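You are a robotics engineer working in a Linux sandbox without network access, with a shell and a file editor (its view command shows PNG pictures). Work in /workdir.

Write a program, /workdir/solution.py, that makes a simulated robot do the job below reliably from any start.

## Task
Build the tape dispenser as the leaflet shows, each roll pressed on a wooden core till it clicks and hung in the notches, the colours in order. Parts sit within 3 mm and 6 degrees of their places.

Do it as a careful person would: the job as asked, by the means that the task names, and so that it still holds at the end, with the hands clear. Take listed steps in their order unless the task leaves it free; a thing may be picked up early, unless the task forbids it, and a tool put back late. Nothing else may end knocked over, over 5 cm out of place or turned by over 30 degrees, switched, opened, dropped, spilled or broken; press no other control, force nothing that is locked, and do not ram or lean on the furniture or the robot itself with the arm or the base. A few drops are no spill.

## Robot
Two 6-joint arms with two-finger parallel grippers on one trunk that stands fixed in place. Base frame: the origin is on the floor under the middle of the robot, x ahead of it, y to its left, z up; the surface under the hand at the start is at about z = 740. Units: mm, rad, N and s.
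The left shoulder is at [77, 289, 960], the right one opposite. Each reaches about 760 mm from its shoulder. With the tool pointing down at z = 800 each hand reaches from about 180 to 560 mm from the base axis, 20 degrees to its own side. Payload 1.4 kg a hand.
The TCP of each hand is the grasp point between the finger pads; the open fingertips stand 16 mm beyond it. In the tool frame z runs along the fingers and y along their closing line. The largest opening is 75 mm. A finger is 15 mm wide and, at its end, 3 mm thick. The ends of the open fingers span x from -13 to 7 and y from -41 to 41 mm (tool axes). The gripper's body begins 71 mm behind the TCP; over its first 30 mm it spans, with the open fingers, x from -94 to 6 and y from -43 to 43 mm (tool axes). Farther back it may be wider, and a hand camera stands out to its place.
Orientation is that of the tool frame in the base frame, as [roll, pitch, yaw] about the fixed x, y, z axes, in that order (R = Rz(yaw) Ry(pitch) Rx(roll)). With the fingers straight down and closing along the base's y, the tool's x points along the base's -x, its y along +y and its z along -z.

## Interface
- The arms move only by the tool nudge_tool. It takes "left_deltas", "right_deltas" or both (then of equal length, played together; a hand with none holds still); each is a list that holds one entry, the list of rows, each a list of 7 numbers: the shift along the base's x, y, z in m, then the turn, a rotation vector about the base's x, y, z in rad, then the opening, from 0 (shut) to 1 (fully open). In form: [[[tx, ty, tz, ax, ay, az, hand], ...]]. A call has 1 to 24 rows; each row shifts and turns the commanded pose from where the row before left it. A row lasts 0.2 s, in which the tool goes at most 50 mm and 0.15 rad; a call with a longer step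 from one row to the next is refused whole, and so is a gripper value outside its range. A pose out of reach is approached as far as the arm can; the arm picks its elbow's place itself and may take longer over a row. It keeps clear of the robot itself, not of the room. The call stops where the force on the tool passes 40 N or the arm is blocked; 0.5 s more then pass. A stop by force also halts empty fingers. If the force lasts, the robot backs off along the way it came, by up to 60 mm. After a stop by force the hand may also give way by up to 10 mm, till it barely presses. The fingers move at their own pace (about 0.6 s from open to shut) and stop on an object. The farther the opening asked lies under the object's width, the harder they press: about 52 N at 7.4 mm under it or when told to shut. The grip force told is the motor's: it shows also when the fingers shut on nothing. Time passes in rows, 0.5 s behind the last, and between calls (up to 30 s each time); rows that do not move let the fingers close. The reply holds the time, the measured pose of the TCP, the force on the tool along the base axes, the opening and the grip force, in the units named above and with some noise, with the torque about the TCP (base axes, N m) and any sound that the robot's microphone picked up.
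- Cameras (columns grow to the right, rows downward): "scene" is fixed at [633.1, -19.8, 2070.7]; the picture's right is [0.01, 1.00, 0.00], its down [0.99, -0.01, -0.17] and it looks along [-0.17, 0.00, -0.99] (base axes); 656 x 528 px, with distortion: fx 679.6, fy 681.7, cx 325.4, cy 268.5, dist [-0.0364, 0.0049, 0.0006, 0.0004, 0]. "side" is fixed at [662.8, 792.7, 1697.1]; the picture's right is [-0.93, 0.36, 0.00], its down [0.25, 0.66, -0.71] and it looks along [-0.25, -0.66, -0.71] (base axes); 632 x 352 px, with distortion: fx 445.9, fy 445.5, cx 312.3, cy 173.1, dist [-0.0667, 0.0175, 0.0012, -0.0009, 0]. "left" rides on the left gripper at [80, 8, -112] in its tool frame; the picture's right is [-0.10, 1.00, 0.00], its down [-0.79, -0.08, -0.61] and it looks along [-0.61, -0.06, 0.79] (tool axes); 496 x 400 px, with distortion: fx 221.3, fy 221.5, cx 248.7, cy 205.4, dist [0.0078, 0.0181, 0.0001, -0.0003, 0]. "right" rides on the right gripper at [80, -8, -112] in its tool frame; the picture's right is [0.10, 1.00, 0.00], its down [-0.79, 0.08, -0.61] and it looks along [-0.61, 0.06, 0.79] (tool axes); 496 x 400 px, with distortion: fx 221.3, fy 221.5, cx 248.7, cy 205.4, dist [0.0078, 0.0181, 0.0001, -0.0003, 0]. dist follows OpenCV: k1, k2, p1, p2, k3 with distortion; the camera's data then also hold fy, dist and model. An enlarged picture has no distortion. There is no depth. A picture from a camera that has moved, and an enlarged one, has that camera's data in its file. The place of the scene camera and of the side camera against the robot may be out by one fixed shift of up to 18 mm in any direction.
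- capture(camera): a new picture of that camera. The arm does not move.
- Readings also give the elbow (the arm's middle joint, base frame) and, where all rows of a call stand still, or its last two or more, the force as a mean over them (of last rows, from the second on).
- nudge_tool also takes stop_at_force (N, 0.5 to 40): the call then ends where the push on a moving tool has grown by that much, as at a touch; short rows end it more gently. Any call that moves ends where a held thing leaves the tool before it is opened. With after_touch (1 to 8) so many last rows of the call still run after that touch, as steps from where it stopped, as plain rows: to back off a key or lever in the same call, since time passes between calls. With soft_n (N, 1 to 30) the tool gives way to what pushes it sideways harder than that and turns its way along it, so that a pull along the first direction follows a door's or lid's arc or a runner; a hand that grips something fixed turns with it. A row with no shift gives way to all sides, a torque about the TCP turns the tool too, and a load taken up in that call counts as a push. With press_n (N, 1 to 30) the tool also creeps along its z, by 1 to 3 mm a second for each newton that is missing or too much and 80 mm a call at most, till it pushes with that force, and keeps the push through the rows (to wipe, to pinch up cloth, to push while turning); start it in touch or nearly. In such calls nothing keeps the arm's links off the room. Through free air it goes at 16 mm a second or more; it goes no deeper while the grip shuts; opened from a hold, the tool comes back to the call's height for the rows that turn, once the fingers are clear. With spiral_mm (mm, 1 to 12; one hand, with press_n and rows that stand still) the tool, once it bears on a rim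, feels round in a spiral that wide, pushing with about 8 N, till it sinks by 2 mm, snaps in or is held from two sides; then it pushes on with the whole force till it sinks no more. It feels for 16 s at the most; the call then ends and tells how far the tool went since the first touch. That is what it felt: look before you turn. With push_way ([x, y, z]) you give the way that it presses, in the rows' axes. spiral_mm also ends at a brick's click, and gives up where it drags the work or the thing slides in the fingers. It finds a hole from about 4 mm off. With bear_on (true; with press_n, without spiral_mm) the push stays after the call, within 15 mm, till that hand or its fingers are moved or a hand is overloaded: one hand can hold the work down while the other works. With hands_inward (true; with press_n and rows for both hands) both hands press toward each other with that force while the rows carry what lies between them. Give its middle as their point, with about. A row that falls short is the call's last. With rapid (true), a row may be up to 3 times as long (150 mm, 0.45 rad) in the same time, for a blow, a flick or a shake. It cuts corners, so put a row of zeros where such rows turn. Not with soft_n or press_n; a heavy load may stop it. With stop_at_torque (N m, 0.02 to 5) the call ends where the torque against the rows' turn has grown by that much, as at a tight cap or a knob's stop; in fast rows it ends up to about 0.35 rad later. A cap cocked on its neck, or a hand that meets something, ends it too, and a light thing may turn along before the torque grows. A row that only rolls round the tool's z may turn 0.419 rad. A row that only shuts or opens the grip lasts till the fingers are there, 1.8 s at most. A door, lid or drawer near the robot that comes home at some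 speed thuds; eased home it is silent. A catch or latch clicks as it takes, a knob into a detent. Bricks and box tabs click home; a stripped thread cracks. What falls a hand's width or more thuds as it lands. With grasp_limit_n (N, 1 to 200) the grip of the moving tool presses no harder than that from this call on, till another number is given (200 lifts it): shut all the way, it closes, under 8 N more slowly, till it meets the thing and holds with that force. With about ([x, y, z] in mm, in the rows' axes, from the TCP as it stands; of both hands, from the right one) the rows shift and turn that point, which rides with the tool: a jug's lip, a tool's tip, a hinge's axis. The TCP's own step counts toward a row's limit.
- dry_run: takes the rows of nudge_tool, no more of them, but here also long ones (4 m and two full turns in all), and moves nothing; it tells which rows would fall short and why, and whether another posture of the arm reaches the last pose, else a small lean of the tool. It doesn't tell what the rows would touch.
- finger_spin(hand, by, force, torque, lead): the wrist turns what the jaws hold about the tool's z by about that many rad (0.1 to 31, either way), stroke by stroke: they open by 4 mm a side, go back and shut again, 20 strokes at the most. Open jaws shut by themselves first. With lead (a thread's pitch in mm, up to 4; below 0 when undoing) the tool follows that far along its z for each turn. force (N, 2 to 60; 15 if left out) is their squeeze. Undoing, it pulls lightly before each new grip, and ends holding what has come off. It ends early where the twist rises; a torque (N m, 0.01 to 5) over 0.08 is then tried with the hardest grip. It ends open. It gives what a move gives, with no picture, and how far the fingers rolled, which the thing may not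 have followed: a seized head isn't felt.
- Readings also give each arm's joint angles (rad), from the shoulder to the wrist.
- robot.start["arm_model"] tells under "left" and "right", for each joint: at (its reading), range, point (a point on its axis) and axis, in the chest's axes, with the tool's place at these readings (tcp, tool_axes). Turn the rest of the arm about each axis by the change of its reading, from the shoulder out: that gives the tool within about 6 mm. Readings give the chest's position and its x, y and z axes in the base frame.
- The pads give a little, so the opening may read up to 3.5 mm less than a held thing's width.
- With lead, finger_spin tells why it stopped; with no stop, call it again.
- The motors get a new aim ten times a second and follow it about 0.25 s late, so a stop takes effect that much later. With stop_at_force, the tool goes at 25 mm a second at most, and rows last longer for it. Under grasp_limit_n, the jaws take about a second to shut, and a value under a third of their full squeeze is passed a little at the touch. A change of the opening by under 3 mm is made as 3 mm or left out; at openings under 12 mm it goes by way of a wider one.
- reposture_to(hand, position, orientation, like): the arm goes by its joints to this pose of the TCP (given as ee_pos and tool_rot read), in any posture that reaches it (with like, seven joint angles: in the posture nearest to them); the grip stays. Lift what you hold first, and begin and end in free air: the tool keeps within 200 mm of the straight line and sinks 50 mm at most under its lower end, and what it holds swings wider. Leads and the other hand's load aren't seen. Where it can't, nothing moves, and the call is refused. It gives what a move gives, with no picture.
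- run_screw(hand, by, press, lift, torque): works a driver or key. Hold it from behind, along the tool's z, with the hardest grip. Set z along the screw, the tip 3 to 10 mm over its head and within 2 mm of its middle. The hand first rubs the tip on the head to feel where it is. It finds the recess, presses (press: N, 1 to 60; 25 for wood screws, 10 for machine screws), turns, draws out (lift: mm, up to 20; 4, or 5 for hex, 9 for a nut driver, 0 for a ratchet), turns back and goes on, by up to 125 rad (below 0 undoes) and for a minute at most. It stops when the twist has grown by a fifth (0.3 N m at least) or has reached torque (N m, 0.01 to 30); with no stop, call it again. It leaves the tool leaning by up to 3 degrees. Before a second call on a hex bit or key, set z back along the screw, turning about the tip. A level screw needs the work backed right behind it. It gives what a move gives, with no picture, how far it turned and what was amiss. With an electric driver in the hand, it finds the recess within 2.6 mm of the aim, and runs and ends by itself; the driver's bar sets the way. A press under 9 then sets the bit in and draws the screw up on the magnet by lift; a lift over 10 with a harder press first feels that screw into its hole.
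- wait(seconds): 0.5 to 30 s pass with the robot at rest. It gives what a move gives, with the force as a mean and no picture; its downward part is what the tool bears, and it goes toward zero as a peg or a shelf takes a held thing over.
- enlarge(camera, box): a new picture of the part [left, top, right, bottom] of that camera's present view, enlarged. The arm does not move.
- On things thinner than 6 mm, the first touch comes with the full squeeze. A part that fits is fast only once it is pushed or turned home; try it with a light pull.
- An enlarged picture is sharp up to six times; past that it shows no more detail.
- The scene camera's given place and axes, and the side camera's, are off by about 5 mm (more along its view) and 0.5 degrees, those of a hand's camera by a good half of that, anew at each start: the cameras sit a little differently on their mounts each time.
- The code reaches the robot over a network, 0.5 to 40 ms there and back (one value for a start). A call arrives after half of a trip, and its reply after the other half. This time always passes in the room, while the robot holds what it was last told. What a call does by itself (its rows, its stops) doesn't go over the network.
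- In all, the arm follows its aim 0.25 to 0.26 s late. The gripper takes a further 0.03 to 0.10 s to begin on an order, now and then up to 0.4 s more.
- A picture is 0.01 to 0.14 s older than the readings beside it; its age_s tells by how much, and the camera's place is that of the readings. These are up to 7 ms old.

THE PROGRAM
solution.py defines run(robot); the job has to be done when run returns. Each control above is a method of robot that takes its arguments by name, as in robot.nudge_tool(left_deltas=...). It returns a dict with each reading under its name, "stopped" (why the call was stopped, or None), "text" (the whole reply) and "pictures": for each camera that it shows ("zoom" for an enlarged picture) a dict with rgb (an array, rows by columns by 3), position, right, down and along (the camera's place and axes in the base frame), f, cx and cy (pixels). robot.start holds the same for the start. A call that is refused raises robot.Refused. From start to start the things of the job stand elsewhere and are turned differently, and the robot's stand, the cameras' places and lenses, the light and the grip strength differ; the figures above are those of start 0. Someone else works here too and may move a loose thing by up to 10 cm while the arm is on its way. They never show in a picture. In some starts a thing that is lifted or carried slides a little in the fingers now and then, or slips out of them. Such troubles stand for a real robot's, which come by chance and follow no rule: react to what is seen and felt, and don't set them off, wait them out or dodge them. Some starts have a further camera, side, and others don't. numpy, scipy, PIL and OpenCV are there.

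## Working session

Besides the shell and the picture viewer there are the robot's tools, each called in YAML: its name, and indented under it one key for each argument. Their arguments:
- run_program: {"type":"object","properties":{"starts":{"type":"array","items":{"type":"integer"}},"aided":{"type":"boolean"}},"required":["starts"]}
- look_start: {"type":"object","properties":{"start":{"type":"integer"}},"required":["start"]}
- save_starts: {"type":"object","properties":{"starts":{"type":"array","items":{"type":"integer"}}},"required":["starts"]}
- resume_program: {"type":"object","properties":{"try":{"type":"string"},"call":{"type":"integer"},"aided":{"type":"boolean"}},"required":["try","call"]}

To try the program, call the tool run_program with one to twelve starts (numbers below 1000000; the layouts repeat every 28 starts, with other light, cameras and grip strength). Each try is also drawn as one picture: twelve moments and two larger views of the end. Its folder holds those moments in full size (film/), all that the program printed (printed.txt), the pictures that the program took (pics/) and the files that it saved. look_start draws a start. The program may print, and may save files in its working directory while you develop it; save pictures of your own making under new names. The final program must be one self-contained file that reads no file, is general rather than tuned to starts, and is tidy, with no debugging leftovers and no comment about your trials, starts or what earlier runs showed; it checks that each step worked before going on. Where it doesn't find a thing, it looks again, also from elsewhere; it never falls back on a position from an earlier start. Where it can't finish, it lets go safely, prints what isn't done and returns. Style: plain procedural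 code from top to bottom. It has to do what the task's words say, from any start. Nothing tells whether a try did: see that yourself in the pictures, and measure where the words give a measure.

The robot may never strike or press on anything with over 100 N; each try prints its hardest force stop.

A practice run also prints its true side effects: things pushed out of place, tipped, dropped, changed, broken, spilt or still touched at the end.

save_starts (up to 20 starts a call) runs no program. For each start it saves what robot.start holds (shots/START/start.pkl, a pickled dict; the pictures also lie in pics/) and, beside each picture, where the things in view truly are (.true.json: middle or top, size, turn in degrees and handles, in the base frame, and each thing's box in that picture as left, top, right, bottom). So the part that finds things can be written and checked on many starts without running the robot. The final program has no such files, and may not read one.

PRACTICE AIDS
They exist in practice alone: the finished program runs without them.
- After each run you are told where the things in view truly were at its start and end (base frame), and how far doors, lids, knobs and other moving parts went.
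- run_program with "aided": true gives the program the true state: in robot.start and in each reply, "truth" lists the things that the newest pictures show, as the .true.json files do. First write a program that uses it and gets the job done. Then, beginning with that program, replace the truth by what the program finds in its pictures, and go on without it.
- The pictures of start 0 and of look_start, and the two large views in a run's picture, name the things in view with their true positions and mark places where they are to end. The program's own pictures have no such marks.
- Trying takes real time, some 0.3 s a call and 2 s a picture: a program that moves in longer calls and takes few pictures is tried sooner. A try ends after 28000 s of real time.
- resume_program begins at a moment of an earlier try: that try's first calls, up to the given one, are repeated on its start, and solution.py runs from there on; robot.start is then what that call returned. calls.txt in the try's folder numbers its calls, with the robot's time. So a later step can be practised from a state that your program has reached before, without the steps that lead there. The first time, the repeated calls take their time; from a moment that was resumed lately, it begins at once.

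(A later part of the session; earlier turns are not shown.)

```bash
cd /workdir; cat src/e_find.py
```

```text
# ---------------------------------------------------------------- where everything is

TURNS = np.radians(np.arange(0, 360, 5))


def level(where, z=0.0):
    return flat(*where[:2, 3], yaw_of(where), z)


def move_thing(thing, where):
    """Gives a thing a new pose; what stands in it goes along."""
    for other in job.things:
        if other.on is thing:
            other.pose = where @ inverse(thing.pose) @ other.pose
    thing.pose = where


def add_thing(name, shape, where=None, on=None):
    """Enters a thing; without a pose, as one that has yet to be found."""
    job.things.append(new_thing(name, shape, np.eye(4) if where is None else where, on))
    job.things[-1].lost = where is None
    return job.things[-1]


def add_room():
    """Enters the next bench, the wall, and the leaflet that leans back from the far edge of the mat."""
    slope = np.array([(x, y, z) for x in (0, 1500) for y, z in ((-15, 0), (130, 263), (190, 0))], float)
    beside = [block((35, 500), (-315, 0), (0, 32)), block((120, 500), (-315, 0), (0, 70)), slope + (112, 0, 0)]
    add_thing('next bench', make_shape(beside), shift(*MAT_HIGH))
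    add_thing('wall', make_shape([block((-1000, 1000), (185, 300), (0, 800))]), shift(*MAT_HIGH))
    job.leaflet = add_thing('leaflet', LEAFLET, shift(MAT_HIGH[0] / 2, MAT_HIGH[1]))


def find_leaflet(pictures):
    """Places the leaflet by its right margin, the last strip of paper along the mat's far edge, and by its outline."""
    xs = np.arange(MAT_HIGH[0] / 2, MAT_HIGH[0] - 20, 5)
    spots = np.array([(x, MAT_HIGH[1] - 4 + 0.555 * z, z) for x in xs for z in range(10, 80, 10)])
    paper, looks = 0.0, 0.05
    for picture in pictures:
        pixels = project(picture, spots)
        shown = in_view(picture, spots, others(job.leaflet)) & (sample(picture.rgb, pixels).max(1) > 50)
        paper, looks = paper + shown * colour_match(picture, pixels, 'paper'), looks + shown
    white = gaussian_filter1d((paper / looks).reshape(len(xs), -1).mean(1), 1) > 0.4
    if white.any():
        job.leaflet.pose = shift(xs[white][-1] + 3 - LEAFLET.corners[:, 0].max(), MAT_HIGH[1] - 4)
        job.leaflet.pose = fit(job.leaflet, pictures, (5, 5, 0.3, 0.01, 0.001, 0.02)).pose


def behind_arms(tiles):
    """Notes in pictures of the scene camera where the arms stand."""
    for tile in tiles:
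        tile.hand = [solid for arm in job.arms for solid in arm_solids(arm)]
    return tiles


def look_from_above():
    """Enlarged pictures by the scene camera, with both arms out of its way."""
    for arm in job.arms:
        park(arm)
    return behind_arms(scene_tiles())


def holder_of(thing):
    return next((arm for arm in job.arms if arm.held is thing), None)


def is_free(shape, where, seat=None, roughly=False):
    """Whether a shape can stand there without cutting into anything but its seat; roughly tries only its heart."""
    heart = apply(where, shape.middle + 0.4 * (shape.skin - shape.middle))
    inner = np.r_[heart, heart * (1, 1, 0) + (0, 0, 6), apply(where, shape.skin[:0] if roughly else shape.skin)]
    things = others(job.jig if shape is CORE else seat, *(arm.held for arm in job.arms))
    return room_for(inner, np.zeros(len(inner)), things) > -3


def play_of(thing):
    """How far a resting thing may be from where it was last seen, along and about its own level axes."""
    if not thing.shape.grips:
        return ON_TABLE * 0.7
    if thing.on is not None and thing.name in ('cheek', 'rail'):
        return np.array([1.2, 1.0, 0.2, 0.003, 0.01, 0.012])
    if abs(thing.pose[2, :3]).max() < 0.99:
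        return np.array([2.5, 2.5, 0.8, 0.05, 0.05, 0.001])
    return ON_TABLE * (2.5, 2.5, 2, 2, 2, 2.5 if len(thing.shape.turns) == 1 else 0.01)


def level_frame(thing):
    return flat(*apply(thing.pose, thing.shape.middle)[:2], yaw_of(thing.pose), thing.pose[2, 3])


def resting_poses(shape, spot):
    """The ways in which a shape may lie at a level pose, each with how far a fit may move it from there."""
    if shape is not CORE:
        return [(spot, ON_TABLE * (6, 6, 1, 1, 1, 5 if shape is BASE else 1))]
    for hole in apply(job.jig.pose, [(*hole, JIG_TOP - CORE_PIN) for hole in HOLES]):
        if np.linalg.norm(hole[:2] - spot[:2, 3]) < 14:
            return [(shift(*hole), ON_TABLE * 1.5)]
    leaning = [(spot @ pose(rz(way) @ rx(0.48), (0, 0, 16)) @ shift(z=-CORE_MIDDLE), (4, 4, 1, 0.15, 0.15, 0.001))
               for way in np.arange(8) * np.pi / 4]
    return [(spot, ON_TABLE * 4)] + leaning


def fit_resting(thing, guesses, pictures, seat=None):
    """The best fit of a thing near the guesses (pose, doubt), judged by those pictures that show it best."""
    shape, fits = thing.shape, []
    for guess, doubt in guesses:
        riders = [new_thing('', rider.shape, guess @ inverse(thing.pose) @ rider.pose) for rider in job.things if rider.on is thing]
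        found = fit(new_thing('', shape, guess), pictures, doubt, shift(*apply(guess, shape.middle)), others() + riders)
        each = [evidence(shape, found.pose, [picture], blockers=others() + riders) for picture in pictures]
        strength, expected = np.cumsum(sorted(each, key=lambda pair: -pair[0] / (pair[1] + 5)), axis=0).T
        found.score, found.seat = (strength / (expected + 25)).max() - 0.06 * (abs(guess[2, :3]).max() < 0.99), seat
        fits.append(found)
        if not 0.3 < max(found.score for found in fits) < 0.8:
            break
    return max(fits, key=lambda found: found.score)


def find_loose(things, pictures):
    """Looks for lost things of one shape in the pictures and enters those found. Returns the doubtful sightings."""
    first, shape, fits = things[0], things[0].shape, []
    for spot, match in candidates(shape, pictures, TURNS if shape is BASE else [0.0]) if shape.spots else ():
        if len(fits) < 2 * len(things) + 4 and is_free(shape, spot, roughly=True):
            fits.append(fit_resting(first, resting_poses(shape, spot), pictures))
            fits[-1].merit = fits[-1].score + 0.3 * match
    likely = [new_thing(first.name, shape, goal.seat.pose @ goal.pose, goal.seat)
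              for goal in shape.stores + shape.seats if not goal.seat.lost]
    for thing in likely + [thing for thing in things if thing.pose[:3, 3].any() and not thing.fallen]:
        if is_free(shape, thing.pose, thing.on):
            fits.append(fit_resting(first, [(thing.pose, play_of(thing))], pictures, thing.on))
            fits[-1].merit = fits[-1].score + 0.12
    fits.sort(key=lambda found: -found.merit)
    for thing in things:
        for found in fits:
            if thing.lost and found.score > 0.55 and found.merit > 0.7 and is_free(shape, found.pose, found.seat):
                move_thing(thing, found.pose)
                thing.lost, thing.fallen, thing.on = False, False, found.seat
    doubtful = [found for found in fits if found.score > 0.4 and is_free(shape, found.pose, found.seat)]
    return [apply(found.pose, shape.corners) for found in doubtful] if any(thing.lost for thing in things) else []


def tumbled_poses(thing, count=6000):
    """Random poses in which a thing may have come to rest, on whatever lies there, near where it was last seen."""
    shape, middle, rng = thing.shape, apply(thing.pose, thing.shape.middle)[:2], job.rng
    ground = plane_points(middle - 160, middle + 160, 2)
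    heights = np.zeros(ground.shape[:2])
    for other, z in itertools.product(others(), np.arange(2, 62, 2)):
        if np.linalg.norm(other.pose[:2, 3] - middle) < 160 + other.shape.radius:
            heights = np.maximum(heights, z * (distance(other, ground.reshape(-1, 3) + (0, 0, z - 1)) < 0).reshape(heights.shape))
    points = np.r_[shape.corners, shape.skin] - shape.middle
    points = points[np.unique(np.round(points / 6), axis=0, return_index=True)[1]]
    violence = np.minimum(rng.uniform(0, 1.7, (count, 1)) ** 3, 1)
    spots = np.c_[middle + rng.normal(size=(count, 2)) * (3 + 22 * violence ** 0.5), np.zeros(count)]
    axes, spots[:, 2] = np.tile(thing.pose[:3, :3], (count, 1, 1)), np.inf
    for size in [rng.uniform(0, 1.5, (count, 1)), *np.outer(np.geomspace(0.3, 0.02, 50), (1, 1, 0))]:
        tried = Rotation.from_rotvec(rng.normal(size=(count, 3)) * size * violence).as_matrix() @ axes
        placed = points @ tried.transpose(0, 2, 1)
        cells = np.clip(np.rint((placed[..., :2] + (spots[:, :2] - ground[0, 0, :2])[:, None]) / 2), 0, 159).astype(int)
        height = (heights[cells[..., 1], cells[..., 0]] - placed[..., 2]).max(1)
        lower = height < spots[:, 2]
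        axes[lower], spots[lower, 2] = tried[lower], height[lower]
    return [pose(*pair) @ shift(*-shape.middle) for pair in zip(axes, spots)]


def find_fallen(thing, pictures):
    """Looks in close pictures for a lost thing that may lie in any way, and enters it if it is found."""
    def promise(guess):
        found, expected = evidence(thing.shape, guess, pictures, 2.5, others())
        return found / (expected + 100)

    def merit(found):
        return found.score - 0.1 * (found.pose[2, 2] < 0.9)

    fits = [SimpleNamespace(pose=guess) for guess in sorted(tumbled_poses(thing), key=promise, reverse=True)]
    for count, doubt in ((80, (5, 5, 1.5, 0.08, 0.08, 0.15)), (15, (3, 3, 2, 0.1, 0.1, 0.08)), (5, (1, 1, 1, 0.05, 0.05, 0.03))):
        fits = [fit(new_thing('', thing.shape, found.pose), pictures, doubt, shift(*apply(found.pose, thing.shape.middle)), others())
                for found in fits[:count]]
        fits = [found for found in fits if room_for(apply(found.pose, thing.shape.skin), 0 * thing.shape.skin[:, 0], others()) > -4]
        fits.sort(key=lambda found: -merit(found) * found.seen / (found.seen + 100))
    if fits and merit(fits[0]) > 0.58:
        end_for_end = thing.shape is RAIL and fits[0].pose[:3, 0] @ thing.pose[:3, 0] < 0
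        move_thing(thing, fits[0].pose @ flat(0, 0, np.pi * end_for_end))
        thing.lost, thing.fallen, thing.on = False, False, None


def shown_well(picture, spots):
    sharpness = picture.f / np.linalg.norm(spots - picture.pose[:3, 3], axis=1)
    return in_view(picture, spots, others()) & (sharpness > 0.6) & (sample(picture.rgb, project(picture, spots)).max(1) > 30)


def looking_poses(arm, spots, level_too):
    """Random poses of the tool from which its camera looks down toward the spots, or also across at them."""
    rng = job.rng
    for spot in spots[rng.integers(len(spots), size=2000 if level_too else 150)]:
        way = np.arctan2(*(spot - arm.shoulder[:3, 3])[1::-1])
        if level_too:
            axes = pointing(way + rng.uniform(-1.8, 1.8), rng.uniform(-0.3, 0.8)) @ rz(rng.uniform(-0.8, 0.8))
            yield pose(axes, spot) @ shift(*(arm.eye[:3, 2] + rng.uniform(-0.5, 0.5, 3)) * -rng.uniform(70, 280))
        else:
            yield pose(pointing(way + rng.uniform(-1, 1), rng.uniform(-0.5, 0.5)),
                       spot + rz(way) @ rng.uniform((-170, -60, 90), (40, 60, 170)))


def viewpoint(spots, facing=None):
    """The free arm, and the angles of its links, with which a hand's camera takes in most of the spots.

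    With facing, a view counts the more, the nearer it is and the better it runs along that line.
    """
    best = (0, None, None)
    for arm in [arm for arm in job.arms if not arm.held]:
        things = others() + arm_solids(partner(arm)) * bool(partner(arm).held)
        for tool in looking_poses(arm, spots, facing is not None):
            links = links_for(arm, tool, 0.08)
            if links is not None:
                arm.lens.pose, arm.lens.hand = tool @ arm.eye, hand_solids(tool, FULL_OPENING)
                ways = spots - arm.lens.pose[:3, 3]
                ranges = np.linalg.norm(ways, axis=1)
                worth = ranges < 340 if facing is None else np.abs(ways @ facing) / ranges ** 2
                if worth.sum() > best[0]:
                    worth = worth[in_view(arm.lens, spots, things)].sum()
                    if worth > best[0] and clearance(arm, links, FULL_OPENING, things) > 35:
                        best = worth, arm, links
    return best[1:]


def find_lost(pictures):
    """Looks for all lost things in the pictures. Returns the doubtful sightings."""
    lost = [thing for thing in job.things if thing.lost]
    return [points for shape in {id(thing.shape): thing.shape for thing in lost}.values()
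            for points in find_loose([thing for thing in lost if thing.shape is shape], pictures)]


def look_closely(spots, facing=None):
    """Brings a free hand's camera to a good view of the spots. Returns that arm, or None."""
    arm, links = viewpoint(spots, facing)
    if arm and not partner(arm).held:
        park(partner(arm))
    if not arm or route(arm, links) is None:
        return None
    set_opening(arm, FULL_OPENING)
    travel(arm, links)
    return arm


def search_near(thing):
    """Looks from several sides for a lost thing near where it was last seen. Returns the pictures."""
    middle, pictures = apply(thing.pose, thing.shape.middle)[:2], []
    spots = plane_points(middle - 25 - thing.shape.radius, middle + 30 + thing.shape.radius, 20, 20).reshape(-1, 3)
    for _ in range(3):
        if thing.lost and (arm := look_closely(spots)):
            pictures.append(sight(arm, spots))
            find_lost(pictures)
    if thing.lost and pictures:
        find_fallen(thing, pictures)
    return pictures


def search(pictures):
    """Finds the lost things in the pictures; else the hands look where they were, at doubtful sightings and where little is shown."""
    pictures, examined = list(pictures), [np.full(3, np.inf)]
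    find_lost(pictures)
    for thing in job.things:
        if thing.lost and thing.pose[:3, 3].any():
            pictures += search_near(thing)
    spots = plane_points(AREA_LOW + 30, AREA_HIGH - 20, 20, 5).reshape(-1, 3)
    spots = spots[np.min([distance(thing, spots) for thing in others()], axis=0) > 12]
    looks = sum(shown_well(picture, spots) * 1.0 for picture in pictures)
    for _ in range(10):
        doubtful = [points for points in find_lost(pictures) if np.linalg.norm(examined - points.mean(0), axis=1).min() > 20]
        if not any(thing.lost for thing in job.things):
            return
        for points in doubtful[:1] + [None] * 2:
            dark = (looks <= np.percentile(looks, 12)) & (points is None)
            if arm := look_closely(spots[dark] if points is None else points):
                pictures.append(sight(arm, points))
                looks = looks + shown_well(pictures[-1], spots)
            looks = looks + 0.3 * dark
        examined += [points.mean(0) for points in doubtful[:1]]
    raise Trouble('not found: ' + ', '.join(thing.name for thing in job.things if thing.lost))


def look_again():
    """Checks from above that the loose things are where they were last seen, and searches for those that are not."""
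    tiles = look_from_above()
    for thing in others(*(arm.held for arm in job.arms)):
        if thing.shape.grips and not (thing.on and thing.on.lost):
            found = fit(thing, tiles, play_of(thing))
            needed = 0.45 if thing.shape.spots and thing.on is not job.base else 0.25
            thing.lost = found.score < needed and found.seen > 0.6 * evidence(thing.shape, thing.pose, tiles)[1] + 30
    search(tiles)


def align_rack(rack, pictures):
    """The cheeks in the rack look much the same when it is shifted along their row; the ends of its tray decide."""
    def merit(found):
        strength, expected = evidence(RACK, found.pose, pictures, blockers=others(rack) + [new_thing('', FULL_RACK, found.pose)])
        return found.score + strength / (expected + 10)

    rack.pose = max((fit(new_thing('', FULL_RACK, rack.pose @ shift(along)), pictures, ON_TABLE * 2, blockers=others(rack))
                     for along in range(-36, 37, 9)), key=merit).pose


def find_everything(start):
    """Sets up the frame of the mat, calibrates the arms, and finds the fixtures and the parts."""
    job.trunk, job.mat = add_thing('trunk', TRUNK, shift(z=-TABLE_HEIGHT)), new_thing('mat', None, np.eye(4))
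    job.arms = [new_arm(name, start) for name in ('left', 'right')]
    for arm in job.arms:
        reset_aim(arm)
        park(arm)
    job.scene = photograph('scene')
    find_mat(job.scene)
    tiles = scene_tiles()
    refine_scene(tiles)
    bench = bench_frame(job.scene)
    for arm in job.arms:
        arm.shoulder = arm.first_shoulder = inverse(bench) @ shift(z=TABLE_HEIGHT) @ arm.shoulder
    job.trunk.pose = inverse(bench)
    add_room()
    find_leaflet(behind_arms(tiles))
    job.jig, job.base = add_thing('jig', JIG), add_thing('base', BASE)
    rack, holder = add_thing('rack', FULL_RACK), add_thing('holder', FULL_HOLDER)
    find_lost(tiles)
    pictures = tiles + survey(job.arms[0]) + survey(job.arms[1])
    left, right = (arm.shoulder[:3, 3] for arm in job.arms)
    job.trunk.pose = flat(*(left + right)[:2] / 2, np.arctan2(*(left - right)[1::-1]) - np.pi / 2, -TABLE_HEIGHT) @ shift(-60)
    find_leaflet(pictures)
    job.jig.lost = job.base.lost = rack.lost = holder.lost = True
    search(pictures)
    align_rack(rack, pictures)
    job.rolls = [add_thing(f'{colour} roll', ROLLS[colour]) for colour in TAPES]
    job.cores = [add_thing('core', CORE) for _ in TAPES]
    search(pictures)
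    rack.shape, holder.shape = RACK, HOLDER
    job.cheeks = [add_thing('cheek', CHEEK, level(rack.pose) @ shift(x, 0, FLOOR), rack) for x in RACK_SLOTS]
    job.rail = add_thing('rail', RAIL, level(holder.pose) @ shift(z=FLOOR), holder)
    add_places(rack, holder)
```

```bash
cd /workdir; cat src/f_plan.py src/h_job.py
```

```text
# ---------------------------------------------------------------- choosing hands and grips

HOVER, FINGERTIP, DRAG = 50.0, 16.0, 55.0
TILTS = np.radians(np.r_[-40:40:10, 40:61:5])
SPINS = [flat(0, 0, angle) for angle in np.radians(np.arange(0, 360, 10))]


def new_grip(axes, point, width, cost, spare=14.0, beyond=FINGERTIP):
    """The tool's pose in a part's frame: the point lies that far beyond the TCP, the fingers open by spare."""
    return SimpleNamespace(tool=pose(axes, np.array(point) - beyond * axes[:, 2]), width=width, cost=cost,
                           opening=width + spare, release=width + min(spare, 10))


def cheek_grips():
    """By its faces from above, or, when it lies flat, by its edges."""
    grips = [new_grip(pointing(way * np.pi / 2, tilt), (0, u, v), 10, cost + 0.5 * (tilt - 0.2) ** 2, beyond=0)
             for u, v, cost in ((0, 40, 0), (-25, 32, 0.4), (26, 40, 0.4)) for way in (1, -1) for tilt in TILTS]
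    return grips + [new_grip(ry(side * np.pi / 2) @ pointing(way * np.pi / 2, tilt), (side * (6 * abs(tilt) - 3), u, v / 2), v, 3 + tilt ** 2)
                    for u, v in ((-33, 42), (22, 53)) for side in (1, -1) for way in (1, -1) for tilt in TILTS[1::2]]


def rail_grips():
    """By its top edge between two cheeks, or, when it lies flat, by its edges."""
    grips = [new_grip(pointing(yaw, tilt), (x, 0, v), 3, (x / 60) ** 2 + 0.1 * (v - 12) + tilt ** 2)
             for x in GAPS for v in (12, 15) for yaw in (0, np.pi) for tilt in TILTS]
    return grips + [new_grip(rx(side * np.pi / 2) @ pointing(yaw, 0), (x, side * 0.9, 11), 22, 3)
                    for x in GAPS for side in (1, -1) for yaw in (0, np.pi)]


def core_grips():
    """By its body, from above the flange, or from any side when it has fallen."""
    grips = [new_grip(pointing(0, tilt), (0, 0, 9.5 + 6 * abs(np.sin(tilt))), 30.6, 0.5 * tilt ** 2, 20) for tilt in TILTS]
    return grips + [new_grip(pointing(0, tilt), (0, 0, 15), 30.6, 2, 20, 9) for tilt in np.radians((-110, -90, -70, 75, 90))]


def rim_grips(low):
    """By the rim of a roll whose lower face lies at low."""
    return [new_grip(pointing(0, tilt), (0, 0, low + 3 + 6 * abs(np.sin(tilt))), 48, tilt ** 2, 18) for tilt in TILTS]


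def face_grips(middle, width, clear, cost):
    """By the two faces of something round, with the fingertips that far from its axis."""
    return [new_grip(rx(side * np.pi / 2) @ pointing(0), (0, -side * clear, middle), width, cost, 16) for side in (1, -1)]


def hooks():
    """The shut fingers, leant far over, in the hole of a roll; they draw it along its -x."""
    leans = [(tilt, pointing(0, tilt) @ rz(side * np.pi / 2)) for tilt in np.radians((50, 55, 60)) for side in (1, -1)]
    return [new_grip(axes, (25 * tilt - 17.8, 0, 10.4) + 3.5 * axes[:, 0], 0, tilt, 0) for tilt, axes in leans]


def base_grips():
    """By two ribs, with the fingertips in the slots beside them."""
    return [new_grip(pointing(way * np.pi / 2, tilt), (0, y, 8.7 + 5.5 * abs(tilt)), 45.4, (y / 30) ** 2 + tilt ** 2, 8.6)
            for y in (-20, 0, 20) for way in (1, -1) for tilt in TILTS[1:9]]


def add_grips():
    """Gives each shape its grips and the turns under which it looks the same."""
    over = shift(z=7.5) @ pose(rx(np.pi)) @ shift(z=-7.5)
    for shapes, grips, turns in (([BASE], base_grips(), [np.eye(4)]), ([CHEEK], cheek_grips(), [np.eye(4)]),
                                 ([RAIL], rail_grips(), [np.eye(4)]), ([CORE], core_grips(), SPINS),
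                                 (ROLLS.values(), rim_grips(0) + face_grips(7.5, 15, 12, 3), SPINS + [over @ spin for spin in SPINS]),
                                 (SPOOLS.values(), rim_grips(ROLL_SEAT) + face_grips(CORE_MIDDLE, 18, 8.5, 0), SPINS)):
        for shape in shapes:
            shape.grips, shape.turns = grips, turns


def new_goal(seat, where, entry, cost=0.0):
    """A pose in the frame of a seat; on its way down a part first meets the seat entry above that pose."""
    return SimpleNamespace(seat=seat, pose=where, entry=entry, cost=cost)


def hung(x, height, side, aside=0.0):
    """The pose in the base's frame of a roll with its axis that high in the notches; side says where its flange is."""
    return shift(x, NOTCH, SLOT_FLOOR + height) @ pose(ry(side * np.pi / 2)) @ shift(z=aside - CORE_MIDDLE)


def add_places(rack, holder):
    """Gives each shape its stores, where it can be kept, and its seats in the dispenser."""
    CHEEK.stores = [new_goal(rack, shift(x, 0, FLOOR), JIG_TOP - FLOOR) for x in RACK_SLOTS]
    CHEEK.seats = [new_goal(job.base, shift(x, 0, SLOT_FLOOR), BASE_TOP - SLOT_FLOOR) for x in SLOTS]
    RAIL.stores = [new_goal(holder, shift(z=FLOOR), JIG_TOP - FLOOR)]
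    RAIL.seats = [new_goal(job.base, shift(0, RAIL_SLOT, SLOT_FLOOR + RAIL_SEAT), 42 - RAIL_SEAT)]
    CORE.stores = [new_goal(job.jig, shift(*hole, JIG_TOP - CORE_PIN), CORE_PIN) for hole in HOLES]
    for spool, x in zip(SPOOLS.values(), GAPS):
        spool.stores, spool.seats = CORE.stores, [new_goal(job.base, hung(x, NOTCH_SEAT, side), 0) for side in (1, -1)]


def place_of(thing, goals):
    """That one of the goals at which a thing rests, or None."""
    for goal in goals * (not thing.lost and not holder_of(thing)):
        off = inverse(goal.seat.pose @ goal.pose) @ thing.pose
        aligned = off[2, 2] if len(thing.shape.turns) > 1 else np.diag(off).min()
        if aligned > np.cos(0.09) and np.linalg.norm(apply(off, thing.shape.middle) - thing.shape.middle) < 2.8:
            return goal
    return None


def mat_goals(thing, yaws, stance=np.eye(3)):
    """Free places on the mat for a thing in that stance at these turns, the best first."""
    corners, goals = thing.shape.corners @ stance.T, []
    low, high = corners.min(0), corners.max(0)
    footprint = block(np.linspace(low[0], high[0], 21), np.linspace(low[1], high[1], 15), [8])
    for x, y, yaw in itertools.product(range(200, 440, 15), range(45, 190, 15), yaws):
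        room = min(distance(other, apply(flat(x, y, yaw), footprint)).min() for other in others(thing))
        if room > 6:
            cost = np.hypot(x - 313, y - 140) / 60 + abs(yaw) + 20 / min(room, 25)
            goals.append(new_goal(job.mat, flat(x, y, yaw, -low[2]) @ pose(stance), 0, cost))
    return sorted(goals, key=lambda goal: goal.cost)


def rising(tool):
    """The way in which a hand rises: straight up, or slanting outward where the trunk overhangs."""
    ahead = apply(inverse(job.trunk.pose), tool[:3, 3])[0]
    return job.trunk.pose[:3, :3] @ (np.clip((205 - ahead) / 40, 0, 1), 0, 1)


def upward(tool):
    """The way up along which the open fingers slide off a part."""
    way = rising(tool) - (rising(tool) @ tool[:3, 1]) * tool[:3, 1] - 0.01 * tool[:3, 2]
    return way / np.linalg.norm(way)


def strain(arm, links):
    """The cost of a posture: near the joints' stops, twisted, or like one that the arm could not get to."""
    shunned = sum(strides(links, other) < 7 for other in arm.shunned)
    return 8 * max(0.35 - leeway(arm, links), 0) ** 2 + 0.03 * links[5] ** 2 + 2 * shunned


def best_pose(arm, options, opening, things, bound=np.inf, strict=True):
    """Of (cost, tool pose, tag) the cheapest that the arm reaches with room to spare, as (cost, tag)."""
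    reached, best = [], (np.inf, None)
    for cost, tool, tag in options:
        links = links_for(arm, tool, 0.05 * strict) if cost < bound and tool[2, 2] < 0.2 else None
        if links is not None:
            reached.append((cost + strain(arm, links), links, tool, tag))
    for cost, links, tool, tag in sorted(reached, key=lambda option: option[0]):
        if cost >= min(bound, best[0]):
            break
        above = links_for(arm, shift(*HOVER * upward(tool)) @ tool, 0.05 * strict - 0.03)
        room = -9 if above is None else clearance(arm, links, opening, things) + 2 * (not strict)
        room_above = clearance(arm, above, opening, things) if room > 0.4 else -9
        if room_above > 2 * strict:
            cost += 0.5 * max(1 - room / 6, 0) ** 2 + max(1 - room_above / 20, 0) ** 2
            eye = apply(tool, arm.eye[:3, 3]) + HOVER * upward(tool)
            cost += 3 * hides(job.trunk, apply(tool, ring(15, FINGERTIP, sides=6)), eye).mean()
            best = min(best, (cost, tag), key=lambda option: option[0])
    return best


def plan_grasp(arm, thing, grip, bound=np.inf):
    """The cost of taking a resting thing with that grip, and the turn of the thing's frame that goes with it."""
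    options = [(0, thing.pose @ spin @ grip.tool, spin) for spin in thing.shape.turns]
    return best_pose(arm, options, grip.opening, others(), bound)


def plan_placing(arm, thing, grip, goals, bound=np.inf, strict=True):
    """The cost of bringing a thing held with that grip to the best of the goals, and that goal."""
    options = [(goal.cost, goal.seat.pose @ goal.pose @ spin @ grip.tool, new_goal(goal.seat, goal.pose @ spin, goal.entry))
               for goal in goals for spin in thing.shape.turns]
    return best_pose(arm, options, grip.release, others(thing), bound, strict)


def plan_pick(thing, goals):
    """The best (cost, arm, grip, turn) for taking a thing; with goals, such that the same grip brings it there."""
    best = (np.inf, None, None, None)
    for grip, arm in itertools.product(sorted(thing.shape.grips, key=lambda grip: grip.cost), job.arms):
        cost, spin = plan_grasp(arm, thing, grip, best[0] - grip.cost)
        if spin is not None and goals:
            cost += plan_placing(arm, thing, grip, goals, best[0] - grip.cost - cost)[0]
        if cost + grip.cost < best[0]:
            best = cost + grip.cost, arm, grip, spin
    return best


def plan_drag(roll):
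    """The best (cost, arm, hook, turn) for drawing a roll over free ground to where it can be taken."""
    best, lying, ways = (np.inf, None, None, None), roll.pose, []
    for spin in roll.shape.turns:
        ground = apply(lying @ spin, np.linspace((-10, 0, 25), (-DRAG, 0, 25), 6))
        if (lying @ spin)[2, 2] > 0.99 and room_for(ground, np.full(6, 25.0), others(roll)) > -1:
            cost = 0.0
            for aside in (-4, 4):
                roll.pose = lying @ spin @ shift(-DRAG, aside)
                cost += min(plan_pick(roll, [])[0], 5)
            ways.append((cost, spin))
    roll.pose = lying
    for hook, arm in itertools.product(hooks(), job.arms):
        options = [(cost + hook.cost, lying @ spin @ hook.tool, spin) for cost, spin in ways]
        cost, spin = best_pose(arm, options, 0, others(roll), best[0])
        if cost < best[0]:
            best = cost, arm, hook, spin
    return best


def hands_apart(first, second):
    """The least gap between two hands on one part, each given as (tool pose, opening), while either draws back."""
    least = np.inf
    for (tool, opening), (other, other_opening) in ((first, second), (second, first)):
        balls = hand_balls(opening)
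        solids = hand_solids(other, other_opening) + [new_thing('camera', EYE_MOUNT, other)]
        for back in (0, 15, 35):
            points = apply(tool @ shift(z=-back), balls[:, :3])
            least = min(least, *((distance(solid, points) - balls[:, 3]).min() for solid in solids))
    return least


def second_grips(giver, goals):
    """Grips with which the other hand can take a held thing, the most useful first, each with its turn."""
    thing, taker, found = giver.held, partner(giver), []
    first = (inverse(giver.in_hand), giver.grip.release)
    costs = [[grip.cost + plan_placing(arm, thing, grip, goals)[0] for grip in thing.shape.grips] for arm in (taker, giver)]
    last = thing.shape.grips[int(np.argmin(costs[1]))]
    for grip, cost in zip(thing.shape.grips, costs[0]):
        if np.isinf(cost) and np.isinf(min(costs[0])) and np.isfinite(min(costs[1])):
            room = max(hands_apart((grip.tool, grip.release), (spin @ last.tool, last.opening)) for spin in thing.shape.turns[::4])
            cost = grip.cost + 10 / room if room > 3 else np.inf
        for spin in thing.shape.turns[::2] * bool(np.isfinite(cost)):
            room = hands_apart(first, (spin @ grip.tool, grip.opening))
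            if room > 2:
                found.append((cost + 10 / min(room, 15), grip, spin))
    return [option[1:] for option in sorted(found, key=lambda option: option[0])]


def plan_meeting(giver, taker_tool, opening):
    """The best (cost, giver's links, taker's links) for a hand-over low above the mat; taker_tool is in the giver's."""
    taker, rng, reached = partner(giver), np.random.default_rng(0), []
    turns = Rotation.random(5000, random_state=0).as_matrix()
    for axes in turns[(turns[:, 2, 2] < 0.1) & ((turns @ taker_tool[:3, 2])[:, 2] < 0.1)]:
        tool = pose(axes, rng.uniform((200, 20, 90), (560, 150, 200)))
        pair = [links_for(giver, tool, 0.15)]
        if pair[0] is not None:
            pair += [links_for(taker, tool @ taker_tool, 0.15), links_for(giver, tool @ shift(z=-HOVER), 0.1),
                     links_for(taker, tool @ taker_tool @ shift(z=-HOVER), 0.1)]
        if all(links is not None for links in pair):
            over_base = np.linalg.norm(tool[:2, 3] - job.base.pose[:2, 3]) < 110
            reached.append((strain(giver, pair[0]) + strain(taker, pair[1]) + tool[2, 3] / 200 + over_base, pair))
    things = others(giver.held)
    for cost, pair in sorted(reached, key=lambda option: option[0]):
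        if min(clearance(arm, links, FULL_OPENING, things) for arm, links in zip((giver, taker) * 2, pair)) > 25 \
                and clearance(taker, pair[1], opening, arm_solids(giver, pair[0])[3:]) > 15:
            return cost, pair[0], pair[3]
    return np.inf, None, None
# ---------------------------------------------------------------- the job

EASY = 9.0


def frame_parts():
    """The cheeks and the rail that have yet to be set in, in the order of building, each with its goal."""
    cheeks = [cheek for cheek in job.cheeks if not place_of(cheek, CHEEK.seats)]
    slots = [goal for goal in CHEEK.seats if not any(place_of(cheek, [goal]) for cheek in job.cheeks)]
    return list(zip(cheeks, slots))[::-1] + [(job.rail, goal) for goal in RAIL.seats if not place_of(job.rail, [goal])]


def hanging_goals(x):
    return [new_goal(job.base, hung(x, height, side, 0.65), 76 - height, 0.1 * (height - 46))
            for height in (46, 48, 50, 52) for side in (1, -1)]


def effort(where):
    """How awkward the building would be with the base at that pose; infinite if the hands cannot do it."""
    kept, parts, total = [(thing, thing.pose) for thing in job.things], frame_parts(), 0.0
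    job.base.pose, spool = where, new_thing('roll', SPOOLS['red'], np.eye(4))
    for part, goal in parts:
        total += plan_pick(part, [goal])[0] if np.isfinite(total) else 0
        part.pose = where @ goal.pose
    for x in GAPS[[0, -1]]:
        total += min(plan_placing(arm, spool, grip, hanging_goals(x))[0] for arm in job.arms for grip in spool.shape.grips[-2:])
    for thing, old in kept:
        thing.pose = old
    return total


def place_base():
    """Turns the base to face the robot, and shifts it as little as need be, if the hands cannot build it where it lies."""
    base = job.base
    for _ in range(4):
        present = np.inf if holder_of(base) else effort(base.pose)
        goals = mat_goals(base, np.radians(np.arange(-45, 46, 15)))[:12] if present > EASY else []
        for goal in goals:
            goal.cost += effort(goal.pose)
        if all(goal.cost >= present for goal in goals):
            return
        if not holder_of(base) and not plan_pick(base, goals)[1]:
            goals = mat_goals(base, yaw_of(base.pose) * np.array([0.3, 0.5, 0.7]))[:60]
        put_down(base, goals)


def fit_part(part, goal):
    """Sets a cheek into its slot, or the rail into the cheeks."""
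    if not holder_of(part) and not any(thing.on is job.base for thing in job.things):
        place_base()
    put_in(part, [goal])


def onto(core_pose):
    """The goal of a roll that is to go onto a core at that pose in the jig."""
    return [new_goal(job.jig, shift(*core_pose[:2, 3], JIG_TOP - CORE_PIN + ROLL_SEAT), 16.5)]


def stand_core(roll):
    """Sees to it that a core stands in the jig, in a hole to which the roll can be brought. Returns that core."""
    standing = [core for core in job.cores if place_of(core, CORE.stores)]
    if standing:
        return min(standing, key=lambda core: plan_pick(roll, onto(place_of(core, CORE.stores).pose))[0])
    goals = [new_goal(job.jig, goal.pose, goal.entry, min(plan_pick(roll, onto(goal.pose))[0], 5)) for goal in CORE.stores
             if all(distance(thing, apply(job.jig.pose @ goal.pose, ring(22, 15))).min() > 4 for thing in others(job.jig))]
    core = min(job.cores, key=lambda core: 0 if holder_of(core) else min(plan_pick(core, goals)[0], 20 + plan_pick(core, [])[0]))
    put_in(core, goals)
    return core


def press_roll(roll, colour):
    """Presses a roll onto a core in the jig till it clicks, and lifts the two out."""
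    core = stand_core(roll)
    arm, goal = fetch(roll, onto(inverse(job.jig.pose) @ core.pose))
    bring_over(arm, goal)
    track(arm, core, look_at(arm, core, job.jig))
    seat_in(arm, goal, (0.8, 0.8, 1), 5)
    forces = [15, 25, 32, 40, 47, 55]
    while 'snap' not in arm.heard and 'click' not in arm.heard:
        if not forces:
            draw_back(arm, (0, 0, HOVER))
            raise Trouble(f'the {roll.name} does not click onto its core')
        bear_down(arm, goal, forces.pop(0))
    job.things, job.cores = ([thing for thing in things if thing is not core] for things in (job.things, job.cores))
    roll.shape, arm.in_hand = SPOOLS[colour], arm.in_hand @ shift(z=-ROLL_SEAT)
    arm.grip = SimpleNamespace(**{**vars(arm.grip), 'tool': shift(z=ROLL_SEAT) @ arm.grip.tool})
    set_opening(arm, 0)
    draw_back(arm, (0, 0, HOVER))
    check_hold(arm, look_at(arm, roll), True)


def hang_roll(roll, x):
    """Lowers a roll between two cheeks till its pins are in the notches, and lets it sink home."""
    arm, goal = fetch(roll, hanging_goals(x))
    seat_in(arm, goal, (0.6, 1.2, 0.02), 0)
    let_go(arm, job.base, hung(x, NOTCH_SEAT, np.sign(goal.pose[0, 2])))
    confirm(arm, roll, roll.shape.seats)


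def open_steps():
    """The steps of the leaflet that are not done, in order, each as (its name, its function, the arguments)."""
    steps = [(f'setting in a {part.name}', fit_part, (part, goal)) for part, goal in frame_parts()]
    for roll, colour, x in zip(job.rolls, TAPES, GAPS):
        if roll.shape is not SPOOLS[colour]:
            steps.append((f'pressing the {roll.name} onto a core', press_roll, (roll, colour)))
        if not place_of(roll, roll.shape.seats):
            steps.append((f'hanging the {roll.name}', hang_roll, (roll, x)))
    return steps


def build():
    """Does the open steps one by one. It takes stock at the end and after a mishap; after two it takes a fresh grip."""
    mishaps = 0
    for _ in range(40):
        try:
            for arm in job.arms * (mishaps in (2, 4)):
                put_away(arm)
            if mishaps or not open_steps():
                look_again()
            if not open_steps():
                return
            _, step, arguments = open_steps()[0]
            step(*arguments)
            mishaps = 0
        except Trouble as trouble:
            print('mishap:', trouble)
            mishaps += 1
            if mishaps == 6:
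                return


def leave():
    """Frees both hands and takes them clear of the work."""
    for way_out, arm in itertools.product((put_away, lay_down, park), job.arms):
        try:
            way_out(arm)
        except Trouble as trouble:
            print('mishap:', trouble)


def run(robot):
    job.robot = robot
    add_grips()
    try:
        find_everything(robot.start)
    except Trouble as trouble:
        print('nothing is built:', trouble)
        return
    build()
    leave()
    print('not done: ' + ', '.join(step[0] for step in open_steps()) if open_steps() else 'the dispenser is built')
```

```bash
cd /workdir; cat src/g_hands.py; cat mk.sh
```

```text
# ---------------------------------------------------------------- taking, handing over and setting down

# How far, and by what angles, a pose may be off: the camera's without the grid, a held part's in the tool's axes.
UNGUIDED = np.array([1.5, 1.5, 1.5, 0.006, 0.006, 0.006])
IN_FINGERS = np.array([1.3, 0.15, 1.6, 0.002, 0.016, 0.002])
SLID = np.array([6.0, 0.15, 6.0, 0.002, 0.15, 0.002])


def look_at(arm, *things):
    return sight(arm, np.concatenate([apply(thing.pose, thing.shape.corners) for thing in things]))


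def track(arm, thing, picture):
    """Fits a resting thing, unless it is hidden, to a hand's picture; without the grid it also serves as the landmark."""
    frame, shake = level_frame(thing), UNGUIDED * (not picture.support)
    for scale, needed in ((1, 0.45), (5, 0.58)):
        play = play_of(thing) * (scale, scale, 1, 1, 1, scale)
        found = fit(thing, [picture], np.hypot(play, shake), frame)
        if found.score > max(needed, 0.6 * (found.seen > 450)):
            where = frame @ twist(np.eye(4), found.x * play ** 2 / (play ** 2 + shake ** 2)) @ inverse(frame) @ thing.pose
            picture.pose = where @ inverse(found.pose) @ picture.pose
            take_bearing(arm, picture)
            return move_thing(thing, where)
        if scale == 1 and found.seen < 50:
            return
    thing.lost = True
    raise Trouble(f'the {thing.name} is not where it was')


def pinched(arm):
    """The held thing's pose in the tool's frame, squared up between the fingers."""
    off = arm.in_hand @ arm.grip.tool
    return pose(ry(np.arctan2(off[0, 2], off[2, 2])), off[:3, 3] * (1, 0, 1)) @ inverse(arm.grip.tool)


def check_hold(arm, picture, fresh=False):
    """Measures how the held thing sits in the hand, if it is fresh or has clearly slid. Returns whether it may have."""
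    arm.held.pose = picture.tool @ pinched(arm)
    kept, slid = (fit(arm.held, [picture], doubt, picture.tool) for doubt in (IN_FINGERS, SLID))
    if slid.score > kept.score + 0.17:
        arm.held.pose = slid.pose
    elif fresh:
        arm.held.pose = kept.pose
    arm.in_hand = inverse(picture.tool) @ arm.held.pose
    return slid.score > kept.score + 0.08


def inspect(arm, seat):
    """Has the other hand look across the fingers, which shows best how far a thing held over its seat has slid."""
    thing, tool = arm.held, tool_now(arm)
    set_opening(arm, 0)
    looker = look_closely(apply(thing.pose, thing.shape.skin), tool[:3, 1])
    if not looker:
        return
    picture = look_at(looker, thing, seat)
    track(looker, seat, picture)
    found = max((fit(thing, [picture], np.hypot(doubt, UNGUIDED / 2), tool) for doubt in (IN_FINGERS, SLID)), key=lambda found: found.score)
    over_seat = inverse(seat.pose) @ found.pose
    picture = look_at(arm, thing, seat)
    track(arm, seat, picture)
    if found.score > 0.5:
        arm.in_hand = inverse(picture.tool) @ seat.pose @ over_seat
        arm.in_hand = pinched(arm)
    park(looker)


def close_on(arm, thing, grip):
    before = tool_now(arm)
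    set_opening(arm, 0)
    arm.held, arm.grip, arm.in_hand, thing.on = thing, grip, inverse(before) @ thing.pose, None
    arm.in_hand = pinched(arm)
    check_grip(arm)


def draw_back(arm, way):
    """Moves the tool along a straight line, as far of it as the arm reaches."""
    for share in (1, 0.7, 0.4):
        goal = shift(*share * np.asarray(way)) @ tool_now(arm)
        if links_for(arm, goal, -0.02) is not None:
            return glide(arm, goal, 8)


def reach_for(arm, thing, grip):
    """Brings the open fingers round a resting thing."""
    def above(height):
        tool = thing.pose @ grip.tool
        return shift(*height * upward(tool)) @ tool

    park(partner(arm))
    set_opening(arm, grip.opening)
    travel(arm, links_for(arm, above(HOVER)))
    planned = thing.pose
    track(arm, thing, look_at(arm, thing))
    if np.linalg.norm(gap(thing.pose, planned)[:3]) > 6:
        raise Trouble(f'the {thing.name} has moved')
    glide(arm, above(32))
    track(arm, thing, look_at(arm, thing))
    settle(arm, above(26), (0, 0, FINGERTIP), (2.5, 1.2, 9))
    glide(arm, above(0), 6)
    settle(arm, above(0), (0, 0, FINGERTIP), (1.4, 1.0, 1.4))
    if np.linalg.norm(gap(tool_now(arm), above(0))[:3]) > 4.5:
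        draw_back(arm, HOVER * upward(tool_now(arm)))
        raise Trouble(f'the fingers do not get round the {thing.name}')


def pick(thing, arm, grip, spin):
    """Takes up a resting thing."""
    thing.pose = thing.pose @ spin
    reach_for(arm, thing, grip)
    try:
        close_on(arm, thing, grip)
    except Trouble:
        set_opening(arm, grip.opening)
        draw_back(arm, HOVER * upward(tool_now(arm)))
        raise
    draw_back(arm, HOVER * rising(tool_now(arm)))
    check_hold(arm, look_at(arm, thing), True)


def drag(roll, arm, hook, spin):
    """Draws a roll nearer that lies too far off to be taken, and looks how far it has come along."""
    roll.pose = roll.pose @ spin
    reach_for(arm, roll, hook)
    glide(arm, shift(*roll.pose[:3, :3] @ (-DRAG, 0, -1.5)) @ tool_now(arm), 4)
    glide(arm, shift(*roll.pose[:3, :3] @ (3, 0, 2)) @ tool_now(arm))
    places = [roll.pose @ shift(-way, aside) for way in np.arange(0, DRAG + 5, 5) for aside in (-5, 0, 5)]
    draw_back(arm, HOVER * upward(tool_now(arm)))
    picture = sight(arm, np.concatenate([apply(place, roll.shape.corners) for place in places]))
    roll.pose = max(places, key=lambda place: evidence(roll.shape, place, [picture], 2.5, others(roll))[0])
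    track(arm, roll, picture)


def hand_over(giver, goals):
    """Passes the held thing to the other hand, in a grip that suits the goals."""
    thing, taker = giver.held, partner(giver)
    for grip, spin in second_grips(giver, goals)[:12]:
        cost, giver_links, taker_links = plan_meeting(giver, giver.in_hand @ spin @ grip.tool, grip.opening)
        if np.isfinite(cost):
            break
    else:
        raise Trouble(f'the {thing.name} cannot be handed over')
    giver.in_hand = giver.in_hand @ spin
    giver.grip = SimpleNamespace(**{**vars(giver.grip), 'tool': inverse(spin) @ giver.grip.tool})
    park(taker)
    travel(giver, giver_links)
    check_hold(giver, sight(giver))
    set_opening(taker, grip.opening)
    travel(taker, taker_links)
    try:
        for back in (28, 14, 0):
            thing.pose = tool_now(giver) @ giver.in_hand
            picture, frame = look_at(taker, thing), thing.pose @ shift(*thing.shape.middle)
            near, far = (fit(thing, [picture], scale * np.repeat((1.5, 0.015), 3), frame) for scale in (1, 4))
            found = far if far.score > near.score + 0.12 else near
            if found.score < 0.4:
                raise Trouble(f'the {taker.name} hand does not see the {thing.name}')
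            thing.pose = found.pose
            if found is far:
                giver.in_hand = inverse(tool_now(giver)) @ found.pose
            glide(taker, thing.pose @ grip.tool @ shift(z=-back), 6)
        settle(taker, thing.pose @ grip.tool, (0, 0, FINGERTIP), (1.2, 0.8, 1.2))
        close_on(taker, thing, grip)
    except Trouble:
        thing.lost = thing.fallen = False
        set_opening(taker, grip.opening)
        draw_back(taker, -HOVER * tool_now(taker)[:3, 2])
        raise
    giver.held = None
    set_opening(giver, giver.grip.opening)
    draw_back(giver, -HOVER * tool_now(giver)[:3, 2])
    park(giver)
    check_hold(taker, look_at(taker, thing), True)


def fetch(thing, goals):
    """Gets the thing into a hand that can bring it to one of the goals. Returns that arm and that goal."""
    for arm in job.arms:
        if arm.held is not thing:
            put_away(arm)
    for _ in range(8):
        arm = holder_of(thing)
        if arm:
            actual = SimpleNamespace(tool=inverse(pinched(arm)), release=arm.grip.release)
            goal = plan_placing(arm, thing, actual, goals, strict=False)[1]
            if goal:
                return arm, goal
            hand_over(arm, goals)
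        elif (plan := plan_pick(thing, goals))[1] or (plan := plan_pick(thing, []))[1]:
            pick(thing, *plan[1:])
        elif any(thing.shape is shape for shape in ROLLS.values()) and (plan := plan_drag(thing))[1]:
            drag(thing, *plan[1:])
        else:
            raise Trouble(f'no hand can take the {thing.name}')
    raise Trouble(f'no grip on the {thing.name} will do')


def tool_for(arm, goal, height):
    return shift(z=height) @ goal.seat.pose @ goal.pose @ inverse(arm.in_hand)


def offset(arm, goal):
    """How far the held thing's middle is from the goal, and how it is turned, in the seat's axes."""
    middle = shift(*arm.held.shape.middle)
    return gap(inverse(goal.seat.pose) @ tool_now(arm) @ arm.in_hand @ middle, goal.pose @ middle)


def bring_over(arm, goal):
    """Carries the held thing to well above a goal."""
    links = links_for(arm, tool_for(arm, goal, max(HOVER, goal.entry + 20)), -0.02)
    park(partner(arm))
    travel(arm, links if links is not None else links_for(arm, tool_for(arm, goal, goal.entry + 20), -0.1))


def line_up(arm, goal, tolerance, wary):
    """Brings the held thing just over its seat, within the tolerance along x and y and about z."""
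    def miss():
        return np.abs(offset(arm, goal)[[0, 1, 5]] / tolerance).max()

    bring_over(arm, goal)
    for look in range(8):
        picture = look_at(arm, arm.held, goal.seat)
        suspect = check_hold(arm, picture)
        track(arm, goal.seat, picture)
        if look > 1 and miss() < 1 + 0.1 * (look - 2):
            return
        for attempt in range(4 if look else 0):
            if offset(arm, goal)[2] < goal.entry + 5:
                glide(arm, tool_for(arm, goal, goal.entry + 9))
            glide(arm, tool_for(arm, goal, goal.entry + 2.5))
            if offset(arm, goal)[2] > goal.entry + 9:
                return
            if miss() < 0.9:
                break
        if not look:
            if wary or suspect:
                inspect(arm, goal.seat)
            glide(arm, tool_for(arm, goal, goal.entry + 12))


def bear_down(arm, goal, force):
    """Leads the held thing down to its goal and presses on it. Returns how high above the goal it then is."""
    path = straight_path(arm, tool_for(arm, goal, 0), 2.5)
    tool, joints, axes = arm_chain(arm, path[-1])
    torque = jacobian(joints, axes, apply(tool @ arm.in_hand, arm.held.shape.middle))[2] * -force / 1000
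    follow(arm, path + path[-1:] * 6, False, np.outer(np.r_[np.zeros(len(path)), 0.25, 0.5, 0.75, 1, 1, 1], torque))
    return offset(arm, goal)[2]


def seat_in(arm, goal, tolerance, force=3.0):
    """Sets the held thing into its seat; where it catches, it is drawn back, then lifted and tried a little to the side.

    It aims short: an arm that bears on an edge slips outward, and a hand that leans far over judges its load too near.
    """
    short = (apply(inverse(goal.seat.pose), arm.shoulder[:3, 3]) - goal.pose[:3, 3])[:2]
    short *= (0.5, 0.8) / np.linalg.norm(short)
    lean, home = (goal.pose @ inverse(arm.in_hand))[:2, 2], np.clip(goal.entry / 3, 2, 5)
    aim = (short - 4 * lean * np.linalg.norm(lean) ** 3) * (force > 0)
    for attempt, aside in enumerate(((0, 0), (0, 0), (0, -1.4), (1.2, 0), (-1.2, 0), (0, 1.4), (0, -2.8))):
        trial = new_goal(goal.seat, shift(*(aim + aside)) @ goal.pose, goal.entry)
        line_up(arm, trial, tolerance, attempt % 3 == 1)
        height = offset(arm, goal)[2]
        if height < goal.entry + 9:
            height = bear_down(arm, trial, force)
            if height > min(home, 3):
                trial.pose = shift(*(1.5 * short * (force > 0))) @ trial.pose
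                height = bear_down(arm, trial, max(force, 2))
            if height < home:
                return
        draw_back(arm, (0, 0, max(goal.entry + 15 - height, 10)))
        if height > goal.entry + 9 and attempt:
            break
    raise Trouble(f'the {arm.held.name} does not go into the {goal.seat.name}')


def let_go(arm, seat, where):
    """Releases the held thing, which comes to rest at that pose in the seat's frame, and lifts the hand."""
    thing, arm.held = arm.held, None
    thing.pose, thing.on = seat.pose @ where, seat
    set_opening(arm, arm.grip.release)
    draw_back(arm, HOVER * upward(tool_now(arm)))


def confirm(arm, thing, goals):
    """Looks whether a part that was let go sits at one of the goals."""
    picture = look_at(arm, thing, thing.on)
    track(arm, thing.on, picture)
    track(arm, thing, picture)
    if not place_of(thing, goals):
        raise Trouble(f'the {thing.name} does not sit in the {thing.on.name}')


def put_in(thing, goals):
    """Sets a thing into the best of these slots or holes."""
    arm, goal = fetch(thing, goals)
    seat_in(arm, goal, (0.6, 0.8, 0.011) if len(thing.shape.turns) == 1 else (0.6, 0.6, 1))
    let_go(arm, goal.seat, goal.pose)
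    confirm(arm, thing, goals)


def put_down(thing, goals):
    """Puts a thing on the mat, at the best of these goals."""
    arm, goal = fetch(thing, goals)
    bring_over(arm, goal)
    check_hold(arm, look_at(arm, thing))
    glide(arm, tool_for(arm, goal, 6))
    bear_down(arm, goal, 2)
    let_go(arm, job.mat, shift(*offset(arm, goal)[:2]) @ goal.pose)
    track(arm, thing, look_at(arm, thing))


def put_away(arm):
    """Frees a hand: what it holds goes back to a store, or else onto the mat."""
    thing = arm.held
    if thing and thing.shape.stores:
        put_in(thing, [goal for goal in thing.shape.stores if is_free(thing.shape, goal.seat.pose @ goal.pose, goal.seat)])
    elif thing:
        put_down(thing, mat_goals(thing, [0.0])[::4])


def lay_down(arm):
    """Frees a hand by lowering what it holds onto the mat just as it is."""
    if arm.held:
        put_down(arm.held, mat_goals(arm.held, [0.0, 0.7, -0.7], arm.held.pose[:3, :3])[::5])


#!/bin/bash
cd /workdir; cat src/*.py "$@" > solution.py; python -m py_compile solution.py
```

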